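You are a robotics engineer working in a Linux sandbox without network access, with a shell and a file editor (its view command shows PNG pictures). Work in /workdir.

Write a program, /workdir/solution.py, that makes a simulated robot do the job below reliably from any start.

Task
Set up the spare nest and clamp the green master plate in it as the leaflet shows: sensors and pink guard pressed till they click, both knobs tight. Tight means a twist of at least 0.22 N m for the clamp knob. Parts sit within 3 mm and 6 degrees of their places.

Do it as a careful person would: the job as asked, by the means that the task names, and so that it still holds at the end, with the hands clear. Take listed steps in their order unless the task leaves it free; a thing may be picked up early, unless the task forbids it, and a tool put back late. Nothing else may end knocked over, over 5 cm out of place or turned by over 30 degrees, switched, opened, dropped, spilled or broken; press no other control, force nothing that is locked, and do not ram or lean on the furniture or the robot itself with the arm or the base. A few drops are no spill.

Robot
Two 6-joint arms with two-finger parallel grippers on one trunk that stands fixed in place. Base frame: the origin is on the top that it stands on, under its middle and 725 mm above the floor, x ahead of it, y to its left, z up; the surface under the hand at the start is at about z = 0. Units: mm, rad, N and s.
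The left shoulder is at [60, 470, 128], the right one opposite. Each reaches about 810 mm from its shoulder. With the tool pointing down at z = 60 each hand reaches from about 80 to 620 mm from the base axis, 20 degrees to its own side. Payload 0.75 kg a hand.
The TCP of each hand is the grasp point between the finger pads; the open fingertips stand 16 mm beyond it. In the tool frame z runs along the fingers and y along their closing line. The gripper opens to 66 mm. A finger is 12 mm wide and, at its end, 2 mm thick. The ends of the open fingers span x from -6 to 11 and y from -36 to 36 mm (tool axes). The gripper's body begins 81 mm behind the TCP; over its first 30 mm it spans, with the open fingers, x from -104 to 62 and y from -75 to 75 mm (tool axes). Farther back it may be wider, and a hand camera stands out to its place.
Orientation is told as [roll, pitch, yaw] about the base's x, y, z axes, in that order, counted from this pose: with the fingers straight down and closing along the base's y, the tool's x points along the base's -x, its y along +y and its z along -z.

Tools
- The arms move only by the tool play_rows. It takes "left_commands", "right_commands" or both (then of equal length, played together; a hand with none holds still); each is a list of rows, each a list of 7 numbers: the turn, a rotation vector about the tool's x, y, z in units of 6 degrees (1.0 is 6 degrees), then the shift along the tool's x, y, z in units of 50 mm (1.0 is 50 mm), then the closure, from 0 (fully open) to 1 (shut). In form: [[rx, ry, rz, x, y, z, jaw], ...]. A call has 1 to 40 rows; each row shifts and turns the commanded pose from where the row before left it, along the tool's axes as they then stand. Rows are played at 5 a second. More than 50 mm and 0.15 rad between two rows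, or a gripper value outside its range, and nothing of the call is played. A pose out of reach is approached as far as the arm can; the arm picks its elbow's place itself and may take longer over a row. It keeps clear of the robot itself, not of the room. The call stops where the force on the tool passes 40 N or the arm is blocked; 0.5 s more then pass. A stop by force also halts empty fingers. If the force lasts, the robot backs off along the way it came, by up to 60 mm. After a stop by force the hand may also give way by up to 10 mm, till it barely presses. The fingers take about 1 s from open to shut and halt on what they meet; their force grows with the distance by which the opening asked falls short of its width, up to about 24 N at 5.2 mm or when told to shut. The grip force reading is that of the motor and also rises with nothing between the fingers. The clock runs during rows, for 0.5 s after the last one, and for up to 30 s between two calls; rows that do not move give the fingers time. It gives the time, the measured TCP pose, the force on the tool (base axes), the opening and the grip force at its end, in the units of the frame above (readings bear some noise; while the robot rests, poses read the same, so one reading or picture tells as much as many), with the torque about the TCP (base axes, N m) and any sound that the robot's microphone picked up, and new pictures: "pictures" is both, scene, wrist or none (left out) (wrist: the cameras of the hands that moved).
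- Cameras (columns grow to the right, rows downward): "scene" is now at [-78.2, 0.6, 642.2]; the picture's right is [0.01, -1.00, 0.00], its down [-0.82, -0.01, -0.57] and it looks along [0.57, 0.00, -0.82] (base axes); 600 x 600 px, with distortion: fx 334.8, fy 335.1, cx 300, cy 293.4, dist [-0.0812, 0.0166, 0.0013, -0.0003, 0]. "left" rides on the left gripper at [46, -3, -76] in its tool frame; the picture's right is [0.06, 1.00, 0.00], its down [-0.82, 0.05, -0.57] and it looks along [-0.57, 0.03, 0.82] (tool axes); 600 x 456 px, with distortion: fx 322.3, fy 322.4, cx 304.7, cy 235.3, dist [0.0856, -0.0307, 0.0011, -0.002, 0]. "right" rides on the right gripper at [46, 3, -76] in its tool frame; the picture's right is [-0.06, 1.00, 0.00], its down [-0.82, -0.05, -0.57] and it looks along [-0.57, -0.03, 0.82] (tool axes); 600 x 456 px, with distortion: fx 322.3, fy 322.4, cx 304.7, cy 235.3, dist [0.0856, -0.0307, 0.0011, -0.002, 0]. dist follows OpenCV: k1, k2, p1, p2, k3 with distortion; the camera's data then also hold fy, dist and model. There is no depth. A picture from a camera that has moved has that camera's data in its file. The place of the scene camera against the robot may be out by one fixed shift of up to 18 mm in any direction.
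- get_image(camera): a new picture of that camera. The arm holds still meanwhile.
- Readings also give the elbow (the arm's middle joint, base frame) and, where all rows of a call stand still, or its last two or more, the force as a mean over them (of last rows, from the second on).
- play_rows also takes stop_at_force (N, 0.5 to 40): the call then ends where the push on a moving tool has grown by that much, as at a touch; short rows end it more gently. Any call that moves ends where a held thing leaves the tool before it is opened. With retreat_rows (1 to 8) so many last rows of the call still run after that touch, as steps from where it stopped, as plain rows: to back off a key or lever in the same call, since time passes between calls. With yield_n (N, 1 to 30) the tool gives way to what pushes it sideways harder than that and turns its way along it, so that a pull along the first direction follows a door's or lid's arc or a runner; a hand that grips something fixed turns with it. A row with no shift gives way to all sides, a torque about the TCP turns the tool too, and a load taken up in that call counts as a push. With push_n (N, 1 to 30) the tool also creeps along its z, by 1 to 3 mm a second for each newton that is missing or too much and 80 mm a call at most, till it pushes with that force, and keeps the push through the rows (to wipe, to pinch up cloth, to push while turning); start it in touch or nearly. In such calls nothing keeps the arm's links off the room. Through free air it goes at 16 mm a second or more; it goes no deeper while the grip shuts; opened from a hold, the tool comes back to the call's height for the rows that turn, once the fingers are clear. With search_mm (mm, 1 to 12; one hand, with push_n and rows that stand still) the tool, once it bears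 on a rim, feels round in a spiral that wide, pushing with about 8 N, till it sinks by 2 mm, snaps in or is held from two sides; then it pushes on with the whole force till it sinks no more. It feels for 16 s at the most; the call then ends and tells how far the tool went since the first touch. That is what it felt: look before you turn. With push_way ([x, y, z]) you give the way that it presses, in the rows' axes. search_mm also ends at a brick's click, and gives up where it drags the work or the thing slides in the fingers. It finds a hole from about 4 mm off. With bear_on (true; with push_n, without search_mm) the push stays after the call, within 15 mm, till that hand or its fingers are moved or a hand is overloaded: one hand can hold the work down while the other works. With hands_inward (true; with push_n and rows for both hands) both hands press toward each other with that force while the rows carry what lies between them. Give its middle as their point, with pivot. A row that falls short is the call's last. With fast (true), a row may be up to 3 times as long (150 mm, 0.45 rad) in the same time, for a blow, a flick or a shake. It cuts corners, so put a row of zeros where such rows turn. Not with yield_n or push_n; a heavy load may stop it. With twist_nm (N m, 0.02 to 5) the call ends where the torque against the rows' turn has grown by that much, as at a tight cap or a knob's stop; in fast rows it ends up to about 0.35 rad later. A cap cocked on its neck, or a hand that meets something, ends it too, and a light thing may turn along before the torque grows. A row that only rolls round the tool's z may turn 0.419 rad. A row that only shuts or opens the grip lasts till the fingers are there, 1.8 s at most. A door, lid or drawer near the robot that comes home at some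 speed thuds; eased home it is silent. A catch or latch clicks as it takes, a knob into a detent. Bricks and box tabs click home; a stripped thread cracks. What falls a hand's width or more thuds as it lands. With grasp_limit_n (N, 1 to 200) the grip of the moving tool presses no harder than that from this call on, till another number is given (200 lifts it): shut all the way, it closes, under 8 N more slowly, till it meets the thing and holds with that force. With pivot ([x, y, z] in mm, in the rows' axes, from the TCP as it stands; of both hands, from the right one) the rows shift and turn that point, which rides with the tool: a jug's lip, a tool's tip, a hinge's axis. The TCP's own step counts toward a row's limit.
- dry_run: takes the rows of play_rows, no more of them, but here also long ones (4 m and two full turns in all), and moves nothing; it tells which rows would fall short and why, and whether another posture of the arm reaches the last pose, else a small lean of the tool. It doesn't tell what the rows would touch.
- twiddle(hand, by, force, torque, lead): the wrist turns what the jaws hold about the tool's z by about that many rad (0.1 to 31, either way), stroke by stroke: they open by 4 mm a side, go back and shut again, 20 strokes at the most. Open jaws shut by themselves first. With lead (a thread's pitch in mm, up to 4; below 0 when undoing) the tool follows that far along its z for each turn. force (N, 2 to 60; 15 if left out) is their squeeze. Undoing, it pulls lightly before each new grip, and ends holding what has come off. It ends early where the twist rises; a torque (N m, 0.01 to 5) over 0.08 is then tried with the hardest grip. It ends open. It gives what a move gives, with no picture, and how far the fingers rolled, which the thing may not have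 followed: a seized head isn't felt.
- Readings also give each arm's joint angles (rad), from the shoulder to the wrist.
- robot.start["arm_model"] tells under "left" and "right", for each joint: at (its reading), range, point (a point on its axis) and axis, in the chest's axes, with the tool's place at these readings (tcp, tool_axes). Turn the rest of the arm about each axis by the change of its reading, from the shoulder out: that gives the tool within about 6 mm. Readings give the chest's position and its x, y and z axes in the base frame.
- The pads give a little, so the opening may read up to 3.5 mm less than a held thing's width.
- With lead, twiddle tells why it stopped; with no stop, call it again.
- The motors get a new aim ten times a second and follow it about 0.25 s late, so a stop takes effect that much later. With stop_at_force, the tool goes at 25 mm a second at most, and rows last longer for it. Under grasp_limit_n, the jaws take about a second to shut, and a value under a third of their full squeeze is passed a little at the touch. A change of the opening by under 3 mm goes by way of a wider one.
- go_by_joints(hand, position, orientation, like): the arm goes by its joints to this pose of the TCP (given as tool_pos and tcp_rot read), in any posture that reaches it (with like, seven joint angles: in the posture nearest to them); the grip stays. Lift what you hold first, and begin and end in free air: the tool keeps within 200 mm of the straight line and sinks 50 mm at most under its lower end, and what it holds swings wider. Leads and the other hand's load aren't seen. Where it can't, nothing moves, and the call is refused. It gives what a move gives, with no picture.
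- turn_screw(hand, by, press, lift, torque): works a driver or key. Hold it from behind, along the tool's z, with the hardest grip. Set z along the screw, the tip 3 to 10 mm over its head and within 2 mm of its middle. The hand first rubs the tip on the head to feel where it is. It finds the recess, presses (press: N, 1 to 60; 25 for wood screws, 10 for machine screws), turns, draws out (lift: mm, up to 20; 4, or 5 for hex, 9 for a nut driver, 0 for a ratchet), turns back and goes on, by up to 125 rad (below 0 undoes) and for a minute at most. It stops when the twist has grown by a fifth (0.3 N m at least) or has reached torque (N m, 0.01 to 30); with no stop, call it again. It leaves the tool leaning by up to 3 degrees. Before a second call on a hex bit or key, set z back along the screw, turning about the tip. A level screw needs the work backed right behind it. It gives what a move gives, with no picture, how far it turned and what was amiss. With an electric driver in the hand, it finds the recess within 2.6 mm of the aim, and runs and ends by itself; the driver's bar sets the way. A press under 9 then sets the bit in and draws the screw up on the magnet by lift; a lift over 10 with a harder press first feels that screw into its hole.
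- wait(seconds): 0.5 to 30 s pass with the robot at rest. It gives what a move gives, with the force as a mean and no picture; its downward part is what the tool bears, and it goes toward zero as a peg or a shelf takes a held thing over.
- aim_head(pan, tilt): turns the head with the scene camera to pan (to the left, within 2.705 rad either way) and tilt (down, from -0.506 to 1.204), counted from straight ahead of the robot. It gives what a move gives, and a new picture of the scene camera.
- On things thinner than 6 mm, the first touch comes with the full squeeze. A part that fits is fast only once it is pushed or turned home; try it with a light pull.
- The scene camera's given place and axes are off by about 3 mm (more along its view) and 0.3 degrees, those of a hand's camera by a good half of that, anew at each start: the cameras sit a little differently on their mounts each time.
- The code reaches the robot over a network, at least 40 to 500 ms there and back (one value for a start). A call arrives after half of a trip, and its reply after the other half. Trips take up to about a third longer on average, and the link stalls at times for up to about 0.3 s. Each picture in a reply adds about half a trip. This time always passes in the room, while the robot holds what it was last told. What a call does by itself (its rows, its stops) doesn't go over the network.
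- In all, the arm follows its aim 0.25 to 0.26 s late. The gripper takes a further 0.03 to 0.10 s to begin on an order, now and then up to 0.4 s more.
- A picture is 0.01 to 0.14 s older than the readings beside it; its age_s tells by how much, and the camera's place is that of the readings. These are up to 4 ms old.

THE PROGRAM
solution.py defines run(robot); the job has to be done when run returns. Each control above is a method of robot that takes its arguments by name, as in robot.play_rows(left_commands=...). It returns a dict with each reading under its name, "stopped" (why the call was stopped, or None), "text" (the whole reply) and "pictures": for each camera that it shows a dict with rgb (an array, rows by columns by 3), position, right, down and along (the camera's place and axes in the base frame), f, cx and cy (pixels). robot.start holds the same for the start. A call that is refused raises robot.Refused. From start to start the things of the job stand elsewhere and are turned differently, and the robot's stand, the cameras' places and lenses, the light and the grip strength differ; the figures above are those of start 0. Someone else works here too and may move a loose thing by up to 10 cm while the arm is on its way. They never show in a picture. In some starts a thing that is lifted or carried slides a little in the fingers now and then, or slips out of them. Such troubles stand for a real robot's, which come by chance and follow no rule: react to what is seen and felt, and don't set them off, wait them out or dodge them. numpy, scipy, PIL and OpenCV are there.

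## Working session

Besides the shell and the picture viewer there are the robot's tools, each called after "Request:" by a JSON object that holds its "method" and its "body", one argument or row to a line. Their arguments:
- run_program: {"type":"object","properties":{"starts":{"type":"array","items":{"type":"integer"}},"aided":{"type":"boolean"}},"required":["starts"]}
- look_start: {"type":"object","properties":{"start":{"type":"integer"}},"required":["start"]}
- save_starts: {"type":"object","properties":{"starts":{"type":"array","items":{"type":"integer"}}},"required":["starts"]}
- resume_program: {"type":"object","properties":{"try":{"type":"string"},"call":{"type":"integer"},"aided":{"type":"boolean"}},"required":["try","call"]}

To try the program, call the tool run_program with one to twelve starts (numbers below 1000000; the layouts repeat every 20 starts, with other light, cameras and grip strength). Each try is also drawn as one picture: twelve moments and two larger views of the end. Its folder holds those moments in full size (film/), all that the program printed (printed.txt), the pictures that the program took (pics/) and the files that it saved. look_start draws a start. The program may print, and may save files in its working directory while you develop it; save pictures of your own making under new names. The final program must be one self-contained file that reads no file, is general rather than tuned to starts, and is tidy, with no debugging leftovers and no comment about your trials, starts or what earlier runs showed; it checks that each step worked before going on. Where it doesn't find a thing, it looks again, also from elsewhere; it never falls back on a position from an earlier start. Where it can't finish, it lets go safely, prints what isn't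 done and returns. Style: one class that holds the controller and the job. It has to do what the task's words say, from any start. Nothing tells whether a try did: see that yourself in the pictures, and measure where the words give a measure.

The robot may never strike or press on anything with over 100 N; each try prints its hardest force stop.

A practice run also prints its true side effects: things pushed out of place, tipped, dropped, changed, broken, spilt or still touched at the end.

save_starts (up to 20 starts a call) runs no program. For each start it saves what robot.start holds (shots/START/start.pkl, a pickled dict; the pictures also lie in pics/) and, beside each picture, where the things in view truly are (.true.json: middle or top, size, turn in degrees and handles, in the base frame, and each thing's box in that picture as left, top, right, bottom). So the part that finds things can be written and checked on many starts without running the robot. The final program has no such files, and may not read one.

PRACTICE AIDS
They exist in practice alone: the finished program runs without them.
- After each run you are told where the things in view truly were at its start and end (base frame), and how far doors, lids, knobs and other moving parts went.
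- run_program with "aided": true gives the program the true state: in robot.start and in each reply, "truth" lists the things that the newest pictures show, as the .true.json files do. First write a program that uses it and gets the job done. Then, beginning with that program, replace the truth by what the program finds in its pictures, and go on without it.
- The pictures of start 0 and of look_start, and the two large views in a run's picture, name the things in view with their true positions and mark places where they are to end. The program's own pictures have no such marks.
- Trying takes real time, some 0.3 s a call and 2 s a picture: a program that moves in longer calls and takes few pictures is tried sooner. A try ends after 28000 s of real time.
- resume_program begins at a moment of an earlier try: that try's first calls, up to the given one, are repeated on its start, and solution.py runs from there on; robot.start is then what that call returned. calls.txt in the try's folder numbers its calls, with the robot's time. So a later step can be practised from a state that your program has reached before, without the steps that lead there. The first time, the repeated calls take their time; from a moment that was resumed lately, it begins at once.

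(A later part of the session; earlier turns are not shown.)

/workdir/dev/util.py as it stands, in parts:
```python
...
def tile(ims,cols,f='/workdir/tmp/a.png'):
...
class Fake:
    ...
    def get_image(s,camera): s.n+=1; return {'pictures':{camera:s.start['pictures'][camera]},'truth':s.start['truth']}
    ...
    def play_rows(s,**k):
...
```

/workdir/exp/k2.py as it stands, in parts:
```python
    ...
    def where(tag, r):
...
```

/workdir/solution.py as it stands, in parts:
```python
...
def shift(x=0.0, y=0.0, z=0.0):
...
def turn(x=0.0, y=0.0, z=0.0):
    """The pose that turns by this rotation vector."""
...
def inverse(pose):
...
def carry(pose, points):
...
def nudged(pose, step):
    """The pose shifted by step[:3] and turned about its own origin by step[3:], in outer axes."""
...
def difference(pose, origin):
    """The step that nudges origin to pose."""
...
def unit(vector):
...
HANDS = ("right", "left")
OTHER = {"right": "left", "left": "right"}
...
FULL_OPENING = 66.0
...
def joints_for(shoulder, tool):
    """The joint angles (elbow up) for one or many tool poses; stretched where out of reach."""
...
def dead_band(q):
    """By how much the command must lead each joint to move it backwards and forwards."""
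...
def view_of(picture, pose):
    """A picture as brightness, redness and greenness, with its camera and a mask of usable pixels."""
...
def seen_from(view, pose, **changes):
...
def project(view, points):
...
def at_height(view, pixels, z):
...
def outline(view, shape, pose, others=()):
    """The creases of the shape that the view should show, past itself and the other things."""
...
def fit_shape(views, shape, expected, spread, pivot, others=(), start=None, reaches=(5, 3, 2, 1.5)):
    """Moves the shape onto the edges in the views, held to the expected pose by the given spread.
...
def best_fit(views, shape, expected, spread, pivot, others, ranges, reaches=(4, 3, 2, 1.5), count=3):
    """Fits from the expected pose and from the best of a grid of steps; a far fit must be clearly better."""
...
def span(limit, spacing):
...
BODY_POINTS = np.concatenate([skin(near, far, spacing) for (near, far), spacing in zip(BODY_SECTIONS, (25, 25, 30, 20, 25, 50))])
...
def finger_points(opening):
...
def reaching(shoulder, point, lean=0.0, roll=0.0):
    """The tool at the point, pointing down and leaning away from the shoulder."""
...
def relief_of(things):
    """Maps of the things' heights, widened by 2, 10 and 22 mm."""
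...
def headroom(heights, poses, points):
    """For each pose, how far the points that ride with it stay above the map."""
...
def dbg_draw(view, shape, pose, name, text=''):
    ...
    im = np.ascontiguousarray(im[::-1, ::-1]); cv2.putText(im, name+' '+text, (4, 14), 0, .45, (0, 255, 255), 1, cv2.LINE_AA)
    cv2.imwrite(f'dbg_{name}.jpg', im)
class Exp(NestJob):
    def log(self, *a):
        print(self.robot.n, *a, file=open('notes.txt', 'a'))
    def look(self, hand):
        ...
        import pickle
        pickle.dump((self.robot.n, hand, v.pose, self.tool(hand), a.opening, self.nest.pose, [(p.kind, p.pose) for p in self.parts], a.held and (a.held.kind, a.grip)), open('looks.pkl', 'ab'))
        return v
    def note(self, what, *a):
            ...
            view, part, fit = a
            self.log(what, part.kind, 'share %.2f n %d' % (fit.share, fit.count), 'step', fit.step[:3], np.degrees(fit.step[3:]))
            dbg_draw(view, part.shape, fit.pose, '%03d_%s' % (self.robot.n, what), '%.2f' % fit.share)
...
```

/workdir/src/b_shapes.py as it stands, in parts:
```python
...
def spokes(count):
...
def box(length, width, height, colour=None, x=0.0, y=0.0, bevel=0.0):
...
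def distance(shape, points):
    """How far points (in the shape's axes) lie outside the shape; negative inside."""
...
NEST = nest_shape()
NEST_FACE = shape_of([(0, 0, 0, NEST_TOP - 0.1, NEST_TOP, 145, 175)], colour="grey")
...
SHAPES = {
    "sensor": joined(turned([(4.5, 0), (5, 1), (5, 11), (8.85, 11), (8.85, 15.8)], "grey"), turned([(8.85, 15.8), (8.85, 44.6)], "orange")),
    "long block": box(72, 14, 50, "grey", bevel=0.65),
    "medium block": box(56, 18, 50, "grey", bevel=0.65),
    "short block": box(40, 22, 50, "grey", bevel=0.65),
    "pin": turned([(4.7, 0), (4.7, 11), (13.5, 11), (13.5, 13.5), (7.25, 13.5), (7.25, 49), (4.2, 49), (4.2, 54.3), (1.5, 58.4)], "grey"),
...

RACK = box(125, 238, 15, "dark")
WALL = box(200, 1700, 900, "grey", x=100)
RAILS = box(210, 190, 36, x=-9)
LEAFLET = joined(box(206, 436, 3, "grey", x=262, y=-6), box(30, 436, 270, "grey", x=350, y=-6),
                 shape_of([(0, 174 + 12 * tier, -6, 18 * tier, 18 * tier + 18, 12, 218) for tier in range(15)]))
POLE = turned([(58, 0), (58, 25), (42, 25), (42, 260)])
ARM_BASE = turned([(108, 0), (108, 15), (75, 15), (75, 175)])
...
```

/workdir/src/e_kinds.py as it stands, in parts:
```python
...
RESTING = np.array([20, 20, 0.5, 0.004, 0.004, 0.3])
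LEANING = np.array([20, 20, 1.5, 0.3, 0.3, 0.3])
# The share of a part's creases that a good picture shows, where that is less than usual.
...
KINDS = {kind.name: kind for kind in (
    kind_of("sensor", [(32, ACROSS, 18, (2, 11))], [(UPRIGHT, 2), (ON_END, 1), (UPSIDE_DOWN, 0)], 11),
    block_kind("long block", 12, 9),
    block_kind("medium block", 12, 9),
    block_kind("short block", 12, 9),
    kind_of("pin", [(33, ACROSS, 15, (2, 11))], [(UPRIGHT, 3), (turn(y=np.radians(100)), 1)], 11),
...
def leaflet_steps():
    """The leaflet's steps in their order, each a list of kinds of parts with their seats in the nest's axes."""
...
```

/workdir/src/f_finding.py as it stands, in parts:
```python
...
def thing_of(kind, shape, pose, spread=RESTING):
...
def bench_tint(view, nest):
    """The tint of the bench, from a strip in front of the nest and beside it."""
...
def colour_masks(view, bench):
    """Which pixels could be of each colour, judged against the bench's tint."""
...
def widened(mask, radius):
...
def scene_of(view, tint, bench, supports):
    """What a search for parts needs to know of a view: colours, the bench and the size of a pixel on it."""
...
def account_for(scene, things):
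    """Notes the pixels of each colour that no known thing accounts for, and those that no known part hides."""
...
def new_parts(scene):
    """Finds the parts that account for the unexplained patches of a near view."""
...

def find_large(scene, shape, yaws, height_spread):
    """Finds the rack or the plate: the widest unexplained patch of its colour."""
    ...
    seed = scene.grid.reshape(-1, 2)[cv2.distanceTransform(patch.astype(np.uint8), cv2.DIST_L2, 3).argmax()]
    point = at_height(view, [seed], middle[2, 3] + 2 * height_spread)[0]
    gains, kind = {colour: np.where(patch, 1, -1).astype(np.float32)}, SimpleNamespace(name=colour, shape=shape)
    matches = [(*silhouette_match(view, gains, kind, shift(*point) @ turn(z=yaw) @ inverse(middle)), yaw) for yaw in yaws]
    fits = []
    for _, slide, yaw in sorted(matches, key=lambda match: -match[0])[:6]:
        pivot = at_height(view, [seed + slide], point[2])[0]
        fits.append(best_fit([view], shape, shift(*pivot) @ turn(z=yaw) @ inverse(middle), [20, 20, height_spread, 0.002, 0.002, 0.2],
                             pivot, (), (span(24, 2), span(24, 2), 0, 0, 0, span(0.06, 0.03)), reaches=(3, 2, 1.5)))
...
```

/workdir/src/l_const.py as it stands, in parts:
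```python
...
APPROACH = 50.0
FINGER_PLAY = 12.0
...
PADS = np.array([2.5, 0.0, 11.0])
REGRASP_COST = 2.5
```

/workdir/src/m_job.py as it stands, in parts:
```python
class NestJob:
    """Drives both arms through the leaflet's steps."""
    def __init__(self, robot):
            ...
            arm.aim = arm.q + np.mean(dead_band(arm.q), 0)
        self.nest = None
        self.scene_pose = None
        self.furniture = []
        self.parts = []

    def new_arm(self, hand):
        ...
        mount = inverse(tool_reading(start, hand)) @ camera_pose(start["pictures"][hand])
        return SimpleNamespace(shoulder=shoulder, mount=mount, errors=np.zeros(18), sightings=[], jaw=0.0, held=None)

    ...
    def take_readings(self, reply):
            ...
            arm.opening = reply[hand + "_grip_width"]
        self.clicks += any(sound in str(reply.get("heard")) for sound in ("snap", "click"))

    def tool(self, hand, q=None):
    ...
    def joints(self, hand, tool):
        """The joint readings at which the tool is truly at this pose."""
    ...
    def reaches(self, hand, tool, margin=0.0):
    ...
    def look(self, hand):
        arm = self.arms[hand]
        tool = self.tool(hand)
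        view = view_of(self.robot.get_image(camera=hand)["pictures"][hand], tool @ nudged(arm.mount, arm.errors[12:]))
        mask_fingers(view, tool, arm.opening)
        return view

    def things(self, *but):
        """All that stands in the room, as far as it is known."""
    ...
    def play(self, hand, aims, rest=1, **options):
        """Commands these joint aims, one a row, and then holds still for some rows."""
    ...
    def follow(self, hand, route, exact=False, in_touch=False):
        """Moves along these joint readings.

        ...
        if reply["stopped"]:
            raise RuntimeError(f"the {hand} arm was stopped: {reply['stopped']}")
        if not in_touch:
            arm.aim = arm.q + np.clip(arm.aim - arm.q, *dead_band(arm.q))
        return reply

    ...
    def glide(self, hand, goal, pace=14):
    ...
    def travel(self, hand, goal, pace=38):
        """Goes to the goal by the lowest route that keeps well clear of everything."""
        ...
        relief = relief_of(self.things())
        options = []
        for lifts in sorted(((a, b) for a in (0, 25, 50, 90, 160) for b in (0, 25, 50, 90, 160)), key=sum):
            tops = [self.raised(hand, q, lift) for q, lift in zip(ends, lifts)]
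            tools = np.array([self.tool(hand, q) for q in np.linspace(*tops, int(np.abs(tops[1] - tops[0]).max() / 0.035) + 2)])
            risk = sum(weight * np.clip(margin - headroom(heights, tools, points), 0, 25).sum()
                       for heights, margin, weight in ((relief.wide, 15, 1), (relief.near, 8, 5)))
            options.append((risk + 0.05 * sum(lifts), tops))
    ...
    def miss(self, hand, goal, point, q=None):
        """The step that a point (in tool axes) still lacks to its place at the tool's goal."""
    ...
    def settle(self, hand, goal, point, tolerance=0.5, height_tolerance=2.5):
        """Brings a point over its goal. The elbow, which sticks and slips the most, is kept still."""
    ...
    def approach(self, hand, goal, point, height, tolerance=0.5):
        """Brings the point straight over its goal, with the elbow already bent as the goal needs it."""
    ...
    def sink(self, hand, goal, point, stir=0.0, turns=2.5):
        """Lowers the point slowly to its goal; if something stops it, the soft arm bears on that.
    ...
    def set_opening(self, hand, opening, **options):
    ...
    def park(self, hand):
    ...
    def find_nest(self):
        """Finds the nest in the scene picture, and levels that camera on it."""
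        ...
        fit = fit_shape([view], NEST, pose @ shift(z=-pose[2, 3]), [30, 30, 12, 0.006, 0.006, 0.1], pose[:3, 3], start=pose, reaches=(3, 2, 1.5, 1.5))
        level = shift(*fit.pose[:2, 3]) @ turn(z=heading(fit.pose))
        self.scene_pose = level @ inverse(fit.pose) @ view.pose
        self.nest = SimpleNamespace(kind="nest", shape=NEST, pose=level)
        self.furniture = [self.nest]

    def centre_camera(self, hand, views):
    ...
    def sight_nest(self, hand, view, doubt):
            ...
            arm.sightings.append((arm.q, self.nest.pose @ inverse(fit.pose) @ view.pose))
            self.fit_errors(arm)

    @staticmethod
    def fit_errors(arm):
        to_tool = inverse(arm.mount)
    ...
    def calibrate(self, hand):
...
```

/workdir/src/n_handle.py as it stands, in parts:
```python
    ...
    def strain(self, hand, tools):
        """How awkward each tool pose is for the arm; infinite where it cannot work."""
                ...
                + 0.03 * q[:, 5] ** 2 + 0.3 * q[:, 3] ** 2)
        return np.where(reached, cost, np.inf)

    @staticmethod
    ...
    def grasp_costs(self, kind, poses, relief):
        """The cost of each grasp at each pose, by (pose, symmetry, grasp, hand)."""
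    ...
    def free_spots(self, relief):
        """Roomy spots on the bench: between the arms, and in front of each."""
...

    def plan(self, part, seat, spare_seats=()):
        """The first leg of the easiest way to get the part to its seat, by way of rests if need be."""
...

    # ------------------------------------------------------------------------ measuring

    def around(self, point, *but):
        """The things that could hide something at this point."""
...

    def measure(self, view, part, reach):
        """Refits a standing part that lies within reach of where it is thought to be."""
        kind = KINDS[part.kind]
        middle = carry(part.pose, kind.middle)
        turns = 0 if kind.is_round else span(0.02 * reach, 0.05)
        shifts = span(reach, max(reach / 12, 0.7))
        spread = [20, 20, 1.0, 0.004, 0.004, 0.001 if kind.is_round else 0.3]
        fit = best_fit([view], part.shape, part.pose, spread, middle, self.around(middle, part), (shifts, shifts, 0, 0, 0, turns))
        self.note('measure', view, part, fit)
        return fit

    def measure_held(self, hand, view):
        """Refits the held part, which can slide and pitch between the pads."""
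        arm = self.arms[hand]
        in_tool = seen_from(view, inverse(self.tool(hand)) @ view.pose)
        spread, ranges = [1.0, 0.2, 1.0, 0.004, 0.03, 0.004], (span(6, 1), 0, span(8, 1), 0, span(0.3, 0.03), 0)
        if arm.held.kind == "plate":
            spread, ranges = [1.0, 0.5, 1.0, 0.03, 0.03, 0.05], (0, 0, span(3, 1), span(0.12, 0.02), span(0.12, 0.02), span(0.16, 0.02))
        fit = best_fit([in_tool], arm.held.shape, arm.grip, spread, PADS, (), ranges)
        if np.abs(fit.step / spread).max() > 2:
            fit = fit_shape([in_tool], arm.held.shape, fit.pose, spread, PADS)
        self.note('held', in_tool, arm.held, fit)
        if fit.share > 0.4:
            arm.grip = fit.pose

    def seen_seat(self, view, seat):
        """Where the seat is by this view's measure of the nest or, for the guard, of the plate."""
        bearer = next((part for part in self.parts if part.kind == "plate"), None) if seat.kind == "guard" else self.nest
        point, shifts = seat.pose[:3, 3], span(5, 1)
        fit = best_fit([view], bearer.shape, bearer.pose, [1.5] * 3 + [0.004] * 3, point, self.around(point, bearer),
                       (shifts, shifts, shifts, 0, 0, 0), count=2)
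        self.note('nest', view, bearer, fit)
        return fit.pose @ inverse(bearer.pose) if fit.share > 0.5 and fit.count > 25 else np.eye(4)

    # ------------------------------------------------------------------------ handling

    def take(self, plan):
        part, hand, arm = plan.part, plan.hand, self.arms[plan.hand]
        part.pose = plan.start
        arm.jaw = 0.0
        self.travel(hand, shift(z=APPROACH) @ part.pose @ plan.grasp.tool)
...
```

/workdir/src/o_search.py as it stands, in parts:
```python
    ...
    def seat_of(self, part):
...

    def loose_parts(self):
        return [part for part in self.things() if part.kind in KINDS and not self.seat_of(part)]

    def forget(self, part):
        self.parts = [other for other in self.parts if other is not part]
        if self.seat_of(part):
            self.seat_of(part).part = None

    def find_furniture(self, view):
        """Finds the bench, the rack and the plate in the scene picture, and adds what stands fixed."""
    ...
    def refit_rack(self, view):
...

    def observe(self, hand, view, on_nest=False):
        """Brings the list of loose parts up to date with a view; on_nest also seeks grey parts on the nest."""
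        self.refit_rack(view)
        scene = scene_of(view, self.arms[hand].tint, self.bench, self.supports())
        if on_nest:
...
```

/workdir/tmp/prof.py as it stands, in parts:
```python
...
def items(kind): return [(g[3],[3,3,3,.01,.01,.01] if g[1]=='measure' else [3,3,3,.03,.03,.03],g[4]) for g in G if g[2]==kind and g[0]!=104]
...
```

```bash
cd /workdir; cp -r src /tmp/src_bak1; python - <<'E'
def rep(a,b):
    global s
    assert s.count(a)==1,a
    s=s.replace(a,b)
s=open('src/b_shapes.py').read()
rep('RACK = box(125, 238','RACK = box(122, 238')
open('src/b_shapes.py','w').write(s)

s=open('src/l_const.py').read()
rep('REGRASP_COST = 2.5\n','''REGRASP_COST = 2.5
CLUTTER_HEIGHT = 58.0
ROLL_LIMIT = 2.8
KNOB_TWIST = 0.3
SURE = 0.8
MOST_SETBACKS = 45
''')
open('src/l_const.py','w').write(s)

s=open('src/m_job.py').read()
rep('''        self.nest = None
        self.scene_pose = None
        self.furniture = []
        self.parts = []
''','''        self.nest = self.scene_pose = self.bench = self.last_seen = None
        self.furniture, self.parts, self.steps, self.mishaps = [], [], [], []
        self.hand = HANDS[0]
        self.dice = np.random.default_rng(0)
''')
rep('sightings=[], jaw=0.0, held=None)','sightings=[], tint=None, jaw=0.0, held=None)')
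rep('''        self.clicks += any(sound in str(reply.get("heard")) for sound in ("snap", "click"))
''','''        self.listen(reply)

    def listen(self, reply):
        self.clicks += any(sound in str(reply.get("heard")) for sound in ("snap", "click"))
''')
rep('''        tool = self.tool(hand)
        view = view_of(self.robot.get_image(camera=hand)["pictures"][hand], tool @''','''        tool, reply = self.tool(hand), self.robot.get_image(camera=hand)
        self.listen(reply)
        view = view_of(reply["pictures"][hand], tool @''')
rep('''        arm = self.arms[hand]
        rows, pose = []''','''        arm, self.hand = self.arms[hand], hand
        rows, pose = []''')
rep('''            raise RuntimeError(f"the {hand} arm was stopped: {reply['stopped']}")
''','''            raise RuntimeError(f"the {hand} arm was stopped: {reply['stopped']}")
        if arm.held and arm.opening < 3:
            raise RuntimeError(f"the {arm.held.kind} has slipped out of the fingers")
''')
rep('''headroom(heights, tools, points), 0, 25).sum()
                       for heights, margin, weight in ((relief.wide, 15, 1), (relief.near, 8, 5)))''',
'''headroom(heights, tools, points), 0, 25).sum()
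                       for heights, margin, weight in ((wide, 15, 1), (relief.near, 8, 5)))''')
rep('''        options = []
''','''        wide, options = np.maximum(relief.wide, np.float32(CLUTTER_HEIGHT - 10)), []
''')
rep('''        level = shift(''','''        if fit.share < 0.35:
            raise RuntimeError("the scene camera did not find the nest")
        self.note('large', view, fit)
        level = shift(''')
rep('''        self.nest = SimpleNamespace(kind="nest", shape=NEST, pose=level)
        self.furniture = [self.nest]
''','''        self.nest = thing_of("nest", NEST, level)
        self.furniture = [self.nest, thing_of("leaflet", LEAFLET, level)]
        self.steps = [[SimpleNamespace(kind=kind, pose=level @ pose, part=None) for kind, pose in step] for step in leaflet_steps()]
''')
rep('''        self.fit_errors(arm)
        self.park(hand)
''','''        self.fit_errors(arm)
        arm.tint = np.median(np.concatenate([bench_tint(view, self.nest) for view in views]), 0)
        self.park(hand)
''')
open('src/m_job.py','w').write(s)

s=open('src/n_handle.py').read()
rep('''        return np.where(reached, cost, np.inf)
''','''        for mishap in (tool for which, tool in self.mishaps if which == hand):
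            apart = np.linalg.norm(tools[:, :3, 3] - mishap[:3, 3], axis=1) / 120
            turned_by = np.linalg.norm(tools[:, :3, :3] - mishap[:3, :3], axis=(1, 2)) / 0.6
            cost += 0.7 * np.exp(-apart ** 2 - turned_by ** 2)
        return np.where(reached, cost, np.inf)
''')
i,k=s.index('    def plan('),s.index('    # ------------------------------------------------------------------------ measuring')
s=s[:i]+'''    def plan(self, part, seats=(), but=()):
        """The first leg of the easiest way to get the part to the first seat, or with no seats out of the way.

        The way may lead through rests on the bench and through the other seats, to change hands or grips.
        """
        kind, relief = KINDS[part.kind], relief_of(self.things(part, *but))
        places = [(part.pose, np.inf)] + [(seat.pose, REGRASP_COST * (seat is not seats[0])) for seat in seats]
        for spot, free in self.free_spots(relief) if part.kind != "plate" else ():
            for rest, cost in kind.rests:
                radius = np.linalg.norm(carry(rest, kind.shape.hull)[:, :2], axis=1).max()
                yaws = [0] if kind.is_round and abs(rest[2, 2]) > 0.9 else np.arange(12) * np.pi / (12 if kind.spins == 2 else 6)
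                if free > radius + 12 and (seats or np.linalg.norm(spot - part.pose[:2, 3]) > 90):
                    places += [(shift(*spot) @ turn(z=yaw) @ rest, REGRASP_COST + cost) for yaw in yaws]
        poses, fees = (np.array(column) for column in zip(*places))
        index = np.arange(len(poses))
        is_seat, is_end = (index > 0) & (index <= len(seats)), index == 1 if seats else index > 0
        costs = self.grasp_costs(kind, poses, relief)
        taking = costs.min(1).reshape(len(poses), -1)
        askew = np.repeat([grasp.tool[2, 2] ** 2 < np.cos(kind.seat_lean) ** 2 for grasp in kind.grasps], len(HANDS))
        setting = np.where(is_seat[:, None], np.where(askew, np.inf, 2 * taking), taking)
        to_go = np.where(is_end, 0.0, np.inf)
        for _ in range(4):
            onward = setting + (fees + to_go)[:, None]
            to_go = np.where(is_end, 0.0, (taking + onward.min(0)).min(1))
        choice = np.argmin(taking[0] + onward.min(0))
        place, (grasp, hand) = np.argmin(onward[:, choice]), divmod(choice, len(HANDS))
        start, goal = (poses[index] @ kind.symmetries[np.argmin(costs[index, :, grasp, hand])] for index in (0, place))
        return SimpleNamespace(cost=to_go[0], part=part, hand=HANDS[hand], grasp=kind.grasps[grasp], start=start, goal=goal,
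                               seat=seats[place - 1] if is_seat[place] else None, is_last=is_end[place])

'''+s[k:]
i=s.index('    def measure(self')
s=s[:i]+'''    def measure(self, view, part, reach):
        """Refits a standing part that lies within reach of where it is thought to be."""
        kind = KINDS[part.kind]
        middle = carry(part.pose, kind.middle)
        upright_and_round = kind.is_round and abs(part.pose[2, 2]) > 0.99
        shifts, turns = span(reach, max(reach / 12, 0.7)), 0 if upright_and_round else span(0.02 * reach, 0.05)
        fit = best_fit([view], part.shape, part.pose, part.spread, middle, self.around(middle, part), (shifts, shifts, 0, 0, 0, turns))
        self.note('measure', view, part, fit)
        return fit

    def measure_held(self, hand, view):
        """Refits the held part, which can slide and pitch between the pads; tells whether it was recognised."""
        arm = self.arms[hand]
        in_tool = seen_from(view, inverse(self.tool(hand)) @ view.pose)
        spread = np.array([1.0, 0.2, 1.0, 0.004, 0.03, 0.004])
        searches = [(span(6, 1), 0, span(8, 1), 0, span(0.3, 0.03), 0), (span(12, 1.5), 0, span(15, 1.5), 0, span(0.9, 0.05), 0)]
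        if arm.held.kind == "plate":
            spread = np.array([1.0, 0.5, 1.0, 0.03, 0.03, 0.05])
            searches = [(0, 0, span(3, 1), span(limit, limit / 6), span(limit, limit / 6), span(limit, limit / 8)) for limit in (0.13, 0.4)]
        for ranges, least in zip(searches, (0.42, 0.5)):
            fit = best_fit([in_tool], arm.held.shape, arm.grip, spread, PADS, (), ranges)
            if np.abs(fit.step / spread).max() > 2:
                fit = fit_shape([in_tool], arm.held.shape, fit.pose, spread, PADS)
            self.note('held', in_tool, arm.held, fit)
            if fit.share > least and fit.count > 15:
                arm.grip = fit.pose
                return True
        return False

    def seen_seat(self, view, seat, *but):
        """How this view's measure of the nest or, for the guard, of the plate moves the seat."""
        bearer = next(part for part in self.parts if part.kind == "plate") if seat.kind == "guard" else self.nest
        point, shifts = seat.pose[:3, 3], span(4, 1)
        fit = best_fit([view], bearer.shape, bearer.pose, [1.5] * 3 + [0.004] * 3, point, self.around(point, bearer, *but),
                       (shifts, shifts, shifts, 0, 0, 0), count=2)
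        self.note('nest', view, bearer, fit)
        trusted = fit.share > 0.55 and fit.count > 30 and np.linalg.norm(fit.step[:3]) < 1.5 + fit.count / 25
        return fit.pose @ inverse(bearer.pose) if trusted else np.eye(4)

    # ------------------------------------------------------------------------ handling

    def find_again(self, plan):
        """Looks at the part from just above the planned grasp, and gives it as it lies now."""
        kind, view = KINDS[plan.part.kind], self.look(plan.hand)
        fit = self.measure(view, plan.part, 15)
        if fit.share > 0.72 * kind.clarity and fit.count > 30:
            plan.part.pose, plan.part.range, plan.part.quality = fit.pose, 0.0, max(plan.part.quality, fit.share)
        elif kind.name == "plate":
            self.forget(plan.part)
        else:
            plan.part.range = np.inf
        self.observe(plan.hand, view)
        plan.part.range = 200.0
        for part in self.loose_parts(kind.name):
            poses = part.pose @ kind.symmetries
            gaps = [np.linalg.norm(carry(pose, kind.shape.hull) - carry(plan.start, kind.shape.hull), axis=1).max() for pose in poses]
            if min(gaps) < (45 if kind.name == "plate" else 20):
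                part.pose = poses[np.argmin(gaps)]
                return part
        raise RuntimeError(f"the {kind.name} no longer lies as it did")

    def take(self, plan):
        hand, arm = plan.hand, self.arms[plan.hand]
        self.park(OTHER[hand])
        self.last_seen, arm.jaw = plan.start[:3, 3], 0.0
        self.travel(hand, shift(z=APPROACH) @ plan.start @ plan.grasp.tool)
        part = self.find_again(plan)
        goal = part.pose @ plan.grasp.tool
        if headroom(relief_of(self.things(part)).core, goal[None], finger_points(plan.grasp.width + FINGER_PLAY))[0] < -3:
            raise RuntimeError(f"something is in the way of the {part.kind}")
        arm.jaw = 1 - min((plan.grasp.width + FINGER_PLAY) / FULL_OPENING, 1)
        self.approach(hand, goal, PADS, 8, 1.5)
        self.sink(hand, goal, PADS)
        self.settle(hand, goal, PADS, 1.5, 1.6)
        self.note('pre', hand, self.miss(hand, goal, PADS))
        self.set_opening(hand, 0, rest=2)
        part.range = np.inf
        if not -5 < arm.opening - plan.grasp.width < 2.5:
            raise RuntimeError(f"the fingers closed to {arm.opening:.0f} mm on the {part.kind}")
        slid = difference(inverse(self.tool(hand) @ shift(*PADS)) @ goal @ shift(*PADS), np.eye(4)) * [1, 0, 1, 0, 1, 0]
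        arm.held, arm.grip = part, nudged(shift(*PADS), slid) @ inverse(plan.grasp.tool @ shift(*PADS))
        self.lift(hand)
        self.measure_held(hand, self.look(hand))

    def lift(self, hand, height=APPROACH):
        self.glide(hand, shift(z=height) @ self.tool(hand), pace=20)

    def foot(self, hand):
        """The middle of the held part's lower end, in tool axes."""
        arm = self.arms[hand]
        ends = carry(arm.grip, [[0, 0, 0], 2 * KINDS[arm.held.kind].middle])
        return ends[np.argmin(carry(self.tool(hand), ends)[:, 2])]

    def release(self, hand, pose):
        """Lets go of the part, which is to stay at this pose."""
        arm = self.arms[hand]
        arm.held.pose, arm.held.spread, arm.held.range, arm.held = pose, RESTING, np.inf, None
        self.last_seen = pose[:3, 3]
        self.set_opening(hand, arm.opening + FINGER_PLAY, rest=2)
        self.lift(hand)

    def set_down(self, hand, goal):
        arm = self.arms[hand]
        self.travel(hand, shift(z=45) @ goal @ inverse(arm.grip))
        self.measure_held(hand, self.look(hand))
        tool = goal @ inverse(arm.grip)
        tool[2, 3] -= min(carry(tool, finger_points(arm.opening + FINGER_PLAY))[:, 2].min(), 0)
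        self.glide(hand, shift(z=9) @ tool)
        self.sink(hand, shift(z=-3) @ tool, carry(arm.grip, KINDS[arm.held.kind].middle))
        self.release(hand, goal)

    def get_rid_of(self, hand):
        """Sets the held part on the bench, as near to one of its rests as this grip can turn it."""
        arm = self.arms[hand]
        kind, relief = KINDS[arm.held.kind], relief_of(self.things())
        if kind.name == "plate":
            return self.set_down(hand, arm.held.pose)
        hull, options = carry(arm.grip, kind.shape.hull), []
        for spot, free in self.free_spots(relief):
            tools = np.array([reaching(arm.shoulder, [*spot, 0], bank, roll) @ turn(y=pitch)
                              for bank in (0, 0.3) for roll in span(2.7, 0.45) for pitch in span(1.0, 0.1)])
            tools[:, 2, 3] -= headroom(0 * relief.exact, tools, np.r_[hull, finger_points(arm.opening + FINGER_PLAY)])
            ups = (tools @ arm.grip)[:, 2, :3]
            tipping = np.min([np.arccos(np.clip(np.cos(np.arccos(ups[:, 2]) - np.arccos(rest[2, 2])) if kind.is_round else np.abs(ups @ rest[2, :3]), -1, 1))
                              + 0.05 * cost for rest, cost in kind.rests], 0)
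            costs = self.strain(hand, tools) + 8 * tipping + 0.1 * max(80 - free, 0) + 20 * (headroom(relief.near, tools, BODY_POINTS) < 5)
            options.append((costs.min(), tools[costs.argmin()] @ arm.grip))
        self.set_down(hand, min(options, key=lambda option: option[0])[1])

    # ------------------------------------------------------------------------ seating

    def insert(self, hand, seat, goal):
        """Feels the held part into its seat; goal is the seat's pose as this grip needs it."""
        arm, mouth, clicks, unseen = self.arms[hand], KINDS[seat.kind].mouth, self.clicks, 0
        inward = shift(*0.7 * unit((arm.shoulder - goal[:3, 3]) * [1, 1, 0]))
        self.travel(hand, shift(z=mouth + 36) @ goal @ inverse(arm.grip))
        for attempt in range(8):
            view = self.look(hand)
            unseen += not self.measure_held(hand, view)
            tool, foot = self.seen_seat(view, seat) @ goal @ inverse(arm.grip), self.foot(hand)
            if unseen > 2 or not self.reaches(hand, tool, -0.1):
                break
            aside = inward @ shift(*1.5 * (attempt > 1) * spokes(5)[2 * attempt % 5])
            self.approach(hand, aside @ shift(z=mouth) @ tool, foot, 5, 0.6 if seat.kind == "knob" else 0.8)
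            self.note('at', 'above', hand, tool, foot)
            if seat.kind == "knob":
                self.sink(hand, aside @ shift(z=mouth - 5) @ tool, foot)
                if self.start_thread(hand, tool, foot):
                    return
            else:
                self.sink(hand, aside @ shift(z=mouth - 6) @ tool, foot, stir=min(2 + 0.5 * attempt, 3.2))
                self.note('at', 'stirred', hand, tool, foot)
                if -self.miss(hand, tool, foot)[2] < mouth - 2.5 and self.drive_home(hand, tool, foot, clicks):
                    return
            self.lift(hand, mouth + 32 + self.miss(hand, tool, foot)[2])
        raise RuntimeError(f"the {seat.kind} did not go into its seat")

    def drive_home(self, hand, tool, foot, clicks):
        """Takes a part that has entered its seat all the way; the sensors and the guard have to click."""
        arm = self.arms[hand]
        if arm.held.kind not in ("sensor", "guard"):
            return self.push_home(hand, tool, foot)
        self.sink(hand, shift(z=-3) @ tool, foot, stir=1.0, turns=1)
        for force in (12, 20, 28):
            if self.clicks == clicks:
                self.play(hand, [], rest=8, push_n=force, push_way=(-self.tool(hand)[2, :3]).tolist())
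                arm.aim = arm.q + np.mean(dead_band(arm.q), 0)
                self.note('at', 'pressed %d' % (self.clicks - clicks), hand, tool, foot)
        return self.clicks > clicks

    def push_home(self, hand, tool, foot):
        """Lowers a part that has entered its seat as far as it goes; tells whether that is all the way."""
        stalls = 0
        while stalls < 2:
            height = -self.miss(hand, tool, foot)[2]
            if height > 30 and not stalls:
                self.sink(hand, shift(z=height - 16) @ tool, foot, stir=1.0, turns=1)
            else:
                self.sink(hand, shift(z=max(height - 14, -3)) @ tool, foot, stir=1.0 + stalls, turns=1 + stalls)
            self.note('at', 'pushed', hand, tool, foot)
            lower = -self.miss(hand, tool, foot)[2]
            if lower < 2.0:
                return True
            stalls += lower > height - 5
        return False

    def roll(self, hand, angle, opening=0.0, **options):
        """Sets the fingers and rolls the wrist to this angle; tells whether the twist has stopped it."""
        arm = self.arms[hand]
        jaw, count = float(1 - opening / FULL_OPENING), int(abs(angle - arm.aim[5]) / 0.41) + 1
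        rows = [[0, 0, float((angle - arm.aim[5]) / count / np.radians(6)), 0, 0, 0, jaw]] * count
        reply = self.robot.play_rows(**{hand + "_commands": [[0.0] * 6 + [jaw]] * (jaw != arm.jaw) + rows}, **options)
        self.take_readings(reply)
        arm.jaw, arm.aim = jaw, arm.q + np.mean(dead_band(arm.q), 0) if reply["stopped"] else np.r_[arm.aim[:5], angle]
        if reply["stopped"] and "torque" not in reply["stopped"]:
            raise RuntimeError(f"the {hand} arm was stopped: {reply['stopped']}")
        return bool(reply["stopped"])

    def start_thread(self, hand, tool, foot):
        """Turns the knob that bears on its stud back and then on; tells whether it holds against a light pull."""
        arm = self.arms[hand]
        self.note('at', 'sunk', hand, tool, foot)
        self.roll(hand, -ROLL_LIMIT)
        self.roll(hand, ROLL_LIMIT, twist_nm=KNOB_TWIST)
        self.note('at', 'started', hand, tool, foot)
        before = self.tool(hand)
        self.follow(hand, np.linspace(arm.q, self.joints(hand, shift(z=11) @ before), 4)[1:], in_touch=True)
        self.play(hand, [], rest=2)
        self.note('at', 'pulled', hand, tool, foot)
        return self.tool(hand)[2, 3] - before[2, 3] < 6

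    def tighten(self, hand, seat):
        """Screws the started knob down, stroke by stroke, till the twist stops a stroke twice at the same angle."""
        arm = self.arms[hand]
        knob, arm.held = arm.held, None
        knob.pose, stops = seat.pose, 0
        self.play(hand, [arm.q + dead_band(arm.q)[1] * [0, 1, 1, 0, 0, 0]], rest=2)
        for _ in range(14):
            self.roll(hand, 0.0 if stops else -ROLL_LIMIT, opening=48)
            start = arm.q[5]
            stopped = self.roll(hand, ROLL_LIMIT, twist_nm=KNOB_TWIST)
            self.note('stroke', hand, seat, start, stopped)
            if arm.opening < 28:
                break
            stops = stops + 1 if stopped and (not stops or arm.q[5] - start < 0.4) else int(stopped)
            if stops == 2:
                arm.held = knob
                return
        raise RuntimeError("the knob did not get tight")

    def sits(self, view, part, seat):
        """Whether the view shows the part in its seat."""
        kind, expected = KINDS[part.kind], self.seen_seat(view, seat, part) @ part.pose
        middle, tilts = carry(expected, kind.middle), 0.004 if kind.name == "plate" else 0.03
        fit = best_fit([view], part.shape, expected, [1, 1, 2, tilts, tilts, 0.02], middle, self.around(middle, part),
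                       (span(2, 1), span(2, 1), span(4, 1), 0, 0, 0))
        self.note('sits', view, part, fit)
        if kind.name == "plate" and fit.share > 0.6:
            part.pose = part.pose @ inverse(expected) @ fit.pose
        return (fit.share > 0.55 * kind.clarity and fit.count > 15 and np.linalg.norm(fit.step[:2]) < 2.8
                and abs(fit.step[2]) < 3.0 and np.linalg.norm(fit.step[3:5]) < 0.06)

    def move(self, plan):
        """Carries out one leg of a plan, and checks a part that has reached its own seat."""
        hand, seat = plan.hand, plan.seat
        self.note('plan', plan)
        self.take(plan)
        part = self.arms[hand].held
        if seat is None:
            return self.set_down(hand, plan.goal)
        self.insert(hand, seat, plan.goal)
        if seat.kind == "knob":
            self.tighten(hand, seat)
        self.release(hand, plan.goal)
        for attempt in range(3):
            if attempt:
                self.look_over(plan.goal[:3, 3], 170, [hand], whim=1.0)
            if self.sits(self.look(hand), part, seat):
                seat.part = part if plan.is_last else None
                return
        part.spread, part.quality = LEANING, 0.6
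        raise RuntimeError(f"the {seat.kind} does not sit in its seat")
'''
open('src/n_handle.py','w').write(s)

s=open('src/o_search.py').read()
rep('''    def loose_parts(self):
        return [part for part in self.things() if part.kind in KINDS and not self.seat_of(part)]
''','''    def loose_parts(self, *kinds):
        return [part for part in self.things() if part.kind in (kinds or KINDS) and not self.seat_of(part)]

    def open_seats(self):
        return [seat for step in self.steps for seat in step if not seat.part]

    def lacking(self, least=SURE):
        """The kinds of which fewer parts are known, as surely as this, than seats are open."""
        wanted = [seat.kind for seat in self.open_seats()]
        return {kind for kind in wanted if sum(part.quality > least for part in self.loose_parts(kind)) < wanted.count(kind)}
''')
rep('''        if self.seat_of(part):
            self.seat_of(part).part = None
''','')
i,k=s.index('    def find_furniture'),s.index('    def observe')
s=s[:i]+'''    def overview(self):
        """A picture of the scene camera with both arms out of the way, and the bench's tint in it."""
        for hand in HANDS:
            self.park(hand)
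        view = view_of(self.robot.get_image(camera="scene")["pictures"]["scene"], self.scene_pose)
        return view, np.median(bench_tint(view, self.nest), 0)

    def find_furniture(self):
        """Finds the bench, the rack and the plate on its rails, and adds what stands fixed."""
        view, tint = self.overview()
        blue = ~widened(~colour_masks(view, tint)["bench"], 3)
        _, labels, sizes, _ = cv2.connectedComponentsWithStats(blue.astype(np.uint8))
        ground = at_height(view, np.argwhere(blue & (sizes[labels, 4] > 400))[:, ::-1], 0)[:, :2]
        bench = np.array([np.maximum(ground.min(0), [10, -700]), np.minimum(ground.max(0), [800, 700])])
        bases = [(arm.shoulder + arm.errors[9:12]) * [1, 1, 0] for arm in self.arms.values()]
        middle = np.mean([arm.errors[9:11] for arm in self.arms.values()], 0)
        fixed = [thing_of("pole", POLE, shift(*middle)), thing_of("wall", WALL, shift(bench[1, 0] + 8))]
        fixed += [thing_of("base", ARM_BASE, shift(*base)) for base in bases]
        scene = scene_of(view, tint, bench, [])
        account_for(scene, self.furniture + fixed)
        rack, plate = find_large(scene, RACK, 12, [0.5, 0.002, 0.002]), find_large(scene, SHAPES["plate"], 24, [18, 0.002, 0.002])
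        self.note('large', view, rack, plate)
        if min(rack.share, plate.share) < 0.35:
            raise RuntimeError("the scene camera did not find the rack and the plate")
        self.furniture += fixed + [thing_of("rack", RACK, rack.pose), thing_of("rails", RAILS, plate.pose @ shift(z=-plate.pose[2, 3]))]
        self.parts, self.bench, self.last_seen = [thing_of("plate", SHAPES["plate"], plate.pose, RAISED)], bench, rack.pose[:3, 3] - [120, 0, 0]

    def find_plate(self):
        view, tint = self.overview()
        scene = scene_of(view, tint, self.bench, [])
        account_for(scene, [thing for thing in self.furniture if thing.kind == "leaflet"])
        fit = find_large(scene, SHAPES["plate"], 24, [18, 0.1, 0.1])
        self.note('large', view, fit)
        if fit.share < 0.35:
            raise RuntimeError("the scene camera did not find the plate")
        self.parts.append(thing_of("plate", SHAPES["plate"], fit.pose, RAISED))

    def look_over(self, point, reach, hands=HANDS, whim=0.0):
        """Brings the hand that is best placed for it to where its camera has the point in clear view; gives that hand."""
        relief, options = relief_of(self.things()), []
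        for hand in hands:
            arm = self.arms[hand]
            target = carry(arm.mount, [0, -0.2 * reach, reach])
            tools = np.array([reaching(arm.shoulder, point, lean, roll) @ shift(*-target)
                              for lean in np.arange(-0.4, 0.65, 0.1) for roll in span(2.7, 0.3)])
            costs = 0.3 * self.strain(hand, shift(z=-APPROACH) @ tools) + 100 * (unit((tools @ arm.mount)[:, :3, 3] - point)[:, 2] - 0.9) ** 2
            costs += 0.1 * np.abs(joints_for(arm.shoulder, tools)[:, 5] - arm.q[5]) + 0.2 * (hand != self.hand)
            costs += whim * np.tile(self.dice.random(19), 11) + 0.001 * np.linalg.norm(point - arm.shoulder)
            costs[headroom(np.maximum(relief.wide, np.float32(CLUTTER_HEIGHT - 20)), tools, np.r_[finger_points(FULL_OPENING), BODY_POINTS]) < 20] = np.inf
            options.append((costs.min(), hand, tools[costs.argmin()]))
        cost, hand, tool = min(options, key=lambda option: option[0])
        if np.isinf(cost):
            return self.look_over(point, reach + 50, hands, whim) if reach < 300 else None
        self.park(OTHER[hand])
        self.arms[hand].jaw = 0.0
        self.travel(hand, tool)
        return hand

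    def examine(self, point, reach, whim=0.0, on_nest=False):
        hand = self.look_over(point, reach, whim=whim)
        if hand:
            self.observe(hand, self.look(hand), on_nest)

    def search(self, laps):
        """Looks over the bench, outward from where a part was last seen, till no part is lacking."""
        centre, examined = self.last_seen * [1, 1, 0], []
        for lap in range(laps):
            corner = centre[:2] + (self.dice.uniform(-85, 85, 2) if lap else 0)
            grid = np.stack(np.meshgrid(corner[0] + span(680, 170), corner[1] + span(1190, 170)), -1).reshape(-1, 2)
            grid = grid[((grid > self.bench[0] - 20) & (grid < self.bench[1] + 20)).all(1)].clip(self.bench[0] + 80, self.bench[1] - 80)
            points = sorted(np.c_[grid, 0 * grid[:, 0]], key=lambda point: np.linalg.norm(point - centre))
            for point in points:
                if not self.lacking(0):
                    break
                self.examine(point, 280, whim=min(lap, 1), on_nest=distance(NEST, carry(inverse(self.nest.pose), point)) < 40)
            while doubtful := [part for part in self.loose_parts(*self.lacking())
                               if part.quality <= SURE and all(np.linalg.norm(part.pose[:3, 3] - point) > 25 for point in examined)]:
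                examined.append(doubtful[0].pose[:3, 3])
                self.examine(carry(doubtful[0].pose, KINDS[doubtful[0].kind].middle), 190)
            if not self.lacking(0):
                return

'''+s[k:]
rep("        self.refit_rack(view)\n","")
s+='''        self.note('observed', view)

    # ------------------------------------------------------------------------ the job

    def in_the_way(self, step):
        """The loose parts that lie on the step's seats or, before the plate goes on, anywhere on the nest."""
        spaces = [(KINDS[seat.kind].shape, seat.pose) for seat in step if not seat.part]
        if step[0].kind == "plate":
            spaces.append((NEST_FACE, shift(z=14) @ self.nest.pose))
        return [part for part in self.loose_parts() if part.kind != "plate" and
                any(distance(shape, carry(inverse(pose) @ part.pose, KINDS[part.kind].points)).min() < 3 for shape, pose in spaces)]

    def next_move(self, step):
        """The plan for the step's hardest seat, or for a part that has to make way first."""
        seats = [seat for seat in step if not seat.part]
        for part in self.in_the_way(step):
            own = [seat for seat in seats if seat.kind == part.kind]
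            return min([self.plan(part, [seat]) for seat in own] + [self.plan(part)], key=lambda plan: plan.cost + 9 * (plan.seat is None))
        plans = []
        for seat in seats:
            spare = [other for other in seats if other is not seat and other.kind == seat.kind and seat.kind in ("pin", "post")]
            parts = sorted(self.loose_parts(seat.kind), key=lambda part: -part.quality)[:sum(other.kind == seat.kind for other in seats)]
            if parts:
                plans.append(min((self.plan(part, [seat, *spare]) for part in parts), key=lambda plan: plan.cost))
        if not plans:
            raise RuntimeError(f"no {seats[0].kind} was found")
        if any(np.isfinite(plan.cost) for plan in plans):
            return max(plans, key=lambda plan: plan.cost if np.isfinite(plan.cost) else -1)
        stuck = plans[0].part
        neighbours = sorted((part for part in self.loose_parts() if part is not stuck and part.kind != "plate"),
                            key=lambda part: np.linalg.norm(part.pose[:3, 3] - stuck.pose[:3, 3]))
        return min((self.plan(part) for part in neighbours[:3]), default=plans[0],
                   key=lambda plan: plan.cost + 0.1 * np.linalg.norm(plan.part.pose[:3, 3] - stuck.pose[:3, 3]))

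    def advance(self):
        """Does the next thing that the job needs."""
        if not self.nest:
            for hand in HANDS:
                self.park(hand)
            self.find_nest()
        for hand in HANDS:
            if self.arms[hand].tint is None:
                self.calibrate(hand)
        if self.bench is None:
            self.find_furniture()
        if "plate" in self.lacking(0):
            self.find_plate()
        step = next(step for step in self.steps if not all(seat.part for seat in step))
        if self.lacking(0) != self.given_up or step[0].kind in self.lacking(0):
            self.search(laps=2)
            self.given_up = self.lacking(0)
        plan = self.next_move(step)
        if np.isinf(plan.cost):
            self.examine(plan.start[:3, 3], 200, whim=1.0, on_nest=True)
            raise RuntimeError(f"there is no way to move the {plan.part.kind}")
        self.move(plan)

    def free_hand(self):
        """After a setback: gets the hand that moved last empty and clear of everything."""
        hand, arm = self.hand, self.arms[self.hand]
        if arm.held and arm.opening < 3:
            self.last_seen = carry(self.tool(hand) @ arm.grip, KINDS[arm.held.kind].middle)
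            self.forget(arm.held)
            arm.held = None
        if not arm.held and arm.jaw == 1:
            self.set_opening(hand, arm.opening + FINGER_PLAY, rest=2)
        if self.tool(hand)[2, 3] < 150:
            self.lift(hand, 35)
        if arm.held:
            self.get_rid_of(hand)

    def run(self):
        setbacks, troubled = 0, False
        while troubled or (self.open_seats() or not self.steps) and setbacks < MOST_SETBACKS:
            try:
                if troubled:
                    self.free_hand()
                else:
                    self.advance()
                troubled = False
            except (RuntimeError, self.robot.Refused) as setback:
                self.note('setback', setback)
                print(f"Setback: {setback}")
                self.mishaps.append((self.hand, self.tool(self.hand)))
                setbacks += 1
                troubled = setbacks < MOST_SETBACKS + 3
        self.finish()

    def finish(self):
        for hand in HANDS:
            try:
                self.set_opening(hand, FULL_OPENING)
                self.arms[hand].held = None
                self.park(hand)
            except (RuntimeError, self.robot.Refused) as setback:
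                print(f"The {hand} arm is not parked: {setback}")
        left = [seat.kind for seat in self.open_seats()] if self.steps else ["all steps"]
        print("Not done: " + ", ".join(left) if left else "The nest is set up and the plate is clamped.")


def run(robot):
    NestJob(robot).run()
'''
open('src/o_search.py','w').write(s)
s=open('src/m_job.py').read()
rep("        self.hand = HANDS[0]\n","        self.hand, self.given_up = HANDS[0], set()\n")
open('src/m_job.py','w').write(s)
s=open('src/f_finding.py').read()
rep('def find_large(scene, shape, yaws, height_spread):','def find_large(scene, shape, half_turn_steps, spread):')
rep('middle[2, 3] + 2 * height_spread)','middle[2, 3] + 2 * spread[0])')
rep('''inverse(middle)), yaw) for yaw in yaws]''','''inverse(middle)), yaw)
               for yaw in np.arange(2 * half_turn_steps) * np.pi / 24]''')
rep('[20, 20, height_spread, 0.002, 0.002, 0.2]','[20, 20, *spread, 0.2]')
s=s.replace('half_turn_steps','headings').replace('np.arange(2 * headings)','np.arange(headings)')
open('src/f_finding.py','w').write(s)
s=open('src/o_search.py').read()
s=s.replace('RACK, 12,','RACK, 24,').replace('SHAPES["plate"], 24,','SHAPES["plate"], 48,')
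open('src/o_search.py','w').write(s)
s=open('src/e_kinds.py').read()
rep('LEANING = np','RAISED = np.array([20, 20, 6, 0.03, 0.03, 0.3])\nLEANING = np')
open('src/e_kinds.py','w').write(s)
E
cat > dev/aid.py <<'E'

import os, pickle, time
def dbg_draw(view, shape, pose, name, text=''):
    P = project(view, carry(pose, outline(view, shape, pose)[:, 0]))
    im = np.ascontiguousarray(view.rgb[..., ::-1]).astype('u1')
    if len(P) == 0: P = np.array([[300., 228.]])
    c = (P.min(0)+P.max(0))/2; r = max(np.ptp(P, axis=0).max()/2+22, 40); k = 170/r; o = c-r
    im = cv2.warpAffine(im, np.array([[k, 0, -o[0]*k], [0, k, -o[1]*k]]), (340, 340), flags=cv2.INTER_LINEAR)
    for u in P: cv2.circle(im, tuple(np.round((u-o)*k*8).astype(int)), 5, (0, 255, 0), -1, cv2.LINE_AA, 3)
    im = np.ascontiguousarray(im[::-1, ::-1]); cv2.putText(im, name+' '+text, (4, 14), 0, .45, (0, 255, 255), 1, cv2.LINE_AA)
    cv2.imwrite(f'dbg_{name}.jpg', im)
class Exp(NestJob):
    known = ()
    def log(self, *a):
        print(self.robot.n, *a, file=open('notes.txt', 'a'))
    def look(self, hand):
        v = NestJob.look(self, hand); a = self.arms[hand]
        pickle.dump((self.robot.n, hand, v.pose, self.tool(hand), a.opening, self.nest.pose, [(p.kind, p.pose) for p in self.parts], a.held and (a.held.kind, a.grip)), open('looks.pkl', 'ab'))
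        return v
    def advance(self):
        self.snap(); NestJob.advance(self)
    def snap(self):
        pickle.dump((self.robot.n, {k: v for k, v in vars(self).items() if k not in ('robot',)}), open('states.pkl', 'ab'))
    def listen(self, reply):
        NestJob.listen(self, reply)
        if reply.get('heard') and hasattr(self.robot, 'n'): self.log('HEARD', reply['heard'])
    def note(self, what, *a):
        if what in ('measure', 'held', 'nest', 'sits'):
            view, part, fit = a
            self.log('   ', what, part.kind, 'share %.2f n %d' % (fit.share, fit.count), 'step', fit.step[:3], np.degrees(fit.step[3:]))
            dbg_draw(view, part.shape, fit.pose, '%04d_%s' % (self.robot.n, what), '%.2f' % fit.share)
        elif what == 'pre': self.log('   ', what, a[1][:3], np.degrees(a[1][3:]))
        elif what == 'at':
            d = -self.miss(*a[1:]); self.log('    ', a[0], d[:3], np.degrees(d[3:]))
        elif what == 'fingers': self.log(what, a[0], a[1].share, a[1].step[:3])
        elif what == 'large': self.log(what, *[('%.2f' % f.share, f.pose[:3, 3]) for f in a[1:]])
        elif what == 'setback': self.log('SETBACK', a[0], self.tool(self.hand)[:3, 3])
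        elif what == 'stroke':
            h, seat, start, stopped = a
            self.log('     stroke', self.tool(h)[:3, 3]-seat.pose[:3, 3], '%.2f' % (self.arms[h].q[5]-start), stopped, self.arms[h].opening, self.robot.last[h+'_torque'])
        elif what == 'plan':
            p = a[0]
            self.log('PLAN', p.part.kind, p.hand, 'cost %.1f' % p.cost, 'lean %.0f %.0f' % tuple(np.degrees(np.arccos(-(x@p.grasp.tool)[2, 2])) for x in (p.start, p.goal)), 'w', p.grasp.width, p.start[:3, 3].round(), p.goal[:3, 3].round(), 'seat' if p.seat else 'rest', p.is_last, 't %.0f cpu %.0f' % (self.robot.last['time_s'], time.process_time()))
        elif what == 'observed':
            def tag(p): return '%s%s q%.2f t%.0f' % (p.kind, p.pose[:3, 3].round(), p.quality, np.degrees(np.arccos(np.clip(p.pose[2, 2], -1, 1))))
            new = [tag(p) for p in self.parts if not any(p is k for k in self.known)]; gone = [tag(k) for k in self.known if not any(p is k for p in self.parts)]
            self.log('    obs', a[0].pose[:3, 3].round(), 'seeds', len(new_parts.log), *(['NEW', *new] if new else []), *(['GONE', *gone] if gone else [])); self.known = list(self.parts); new_parts.log.clear()
def run(robot):
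    j = Exp(robot)
    try: j.run()
    except Exception:
        import traceback; j.log(traceback.format_exc()); raise
    j.log('END', [s.kind for s in j.open_seats()]); j.snap()
E
./mk.sh dev/aid.py; python -m pyflakes solution.py 2>/dev/null | head
```

```text
(no output)
```

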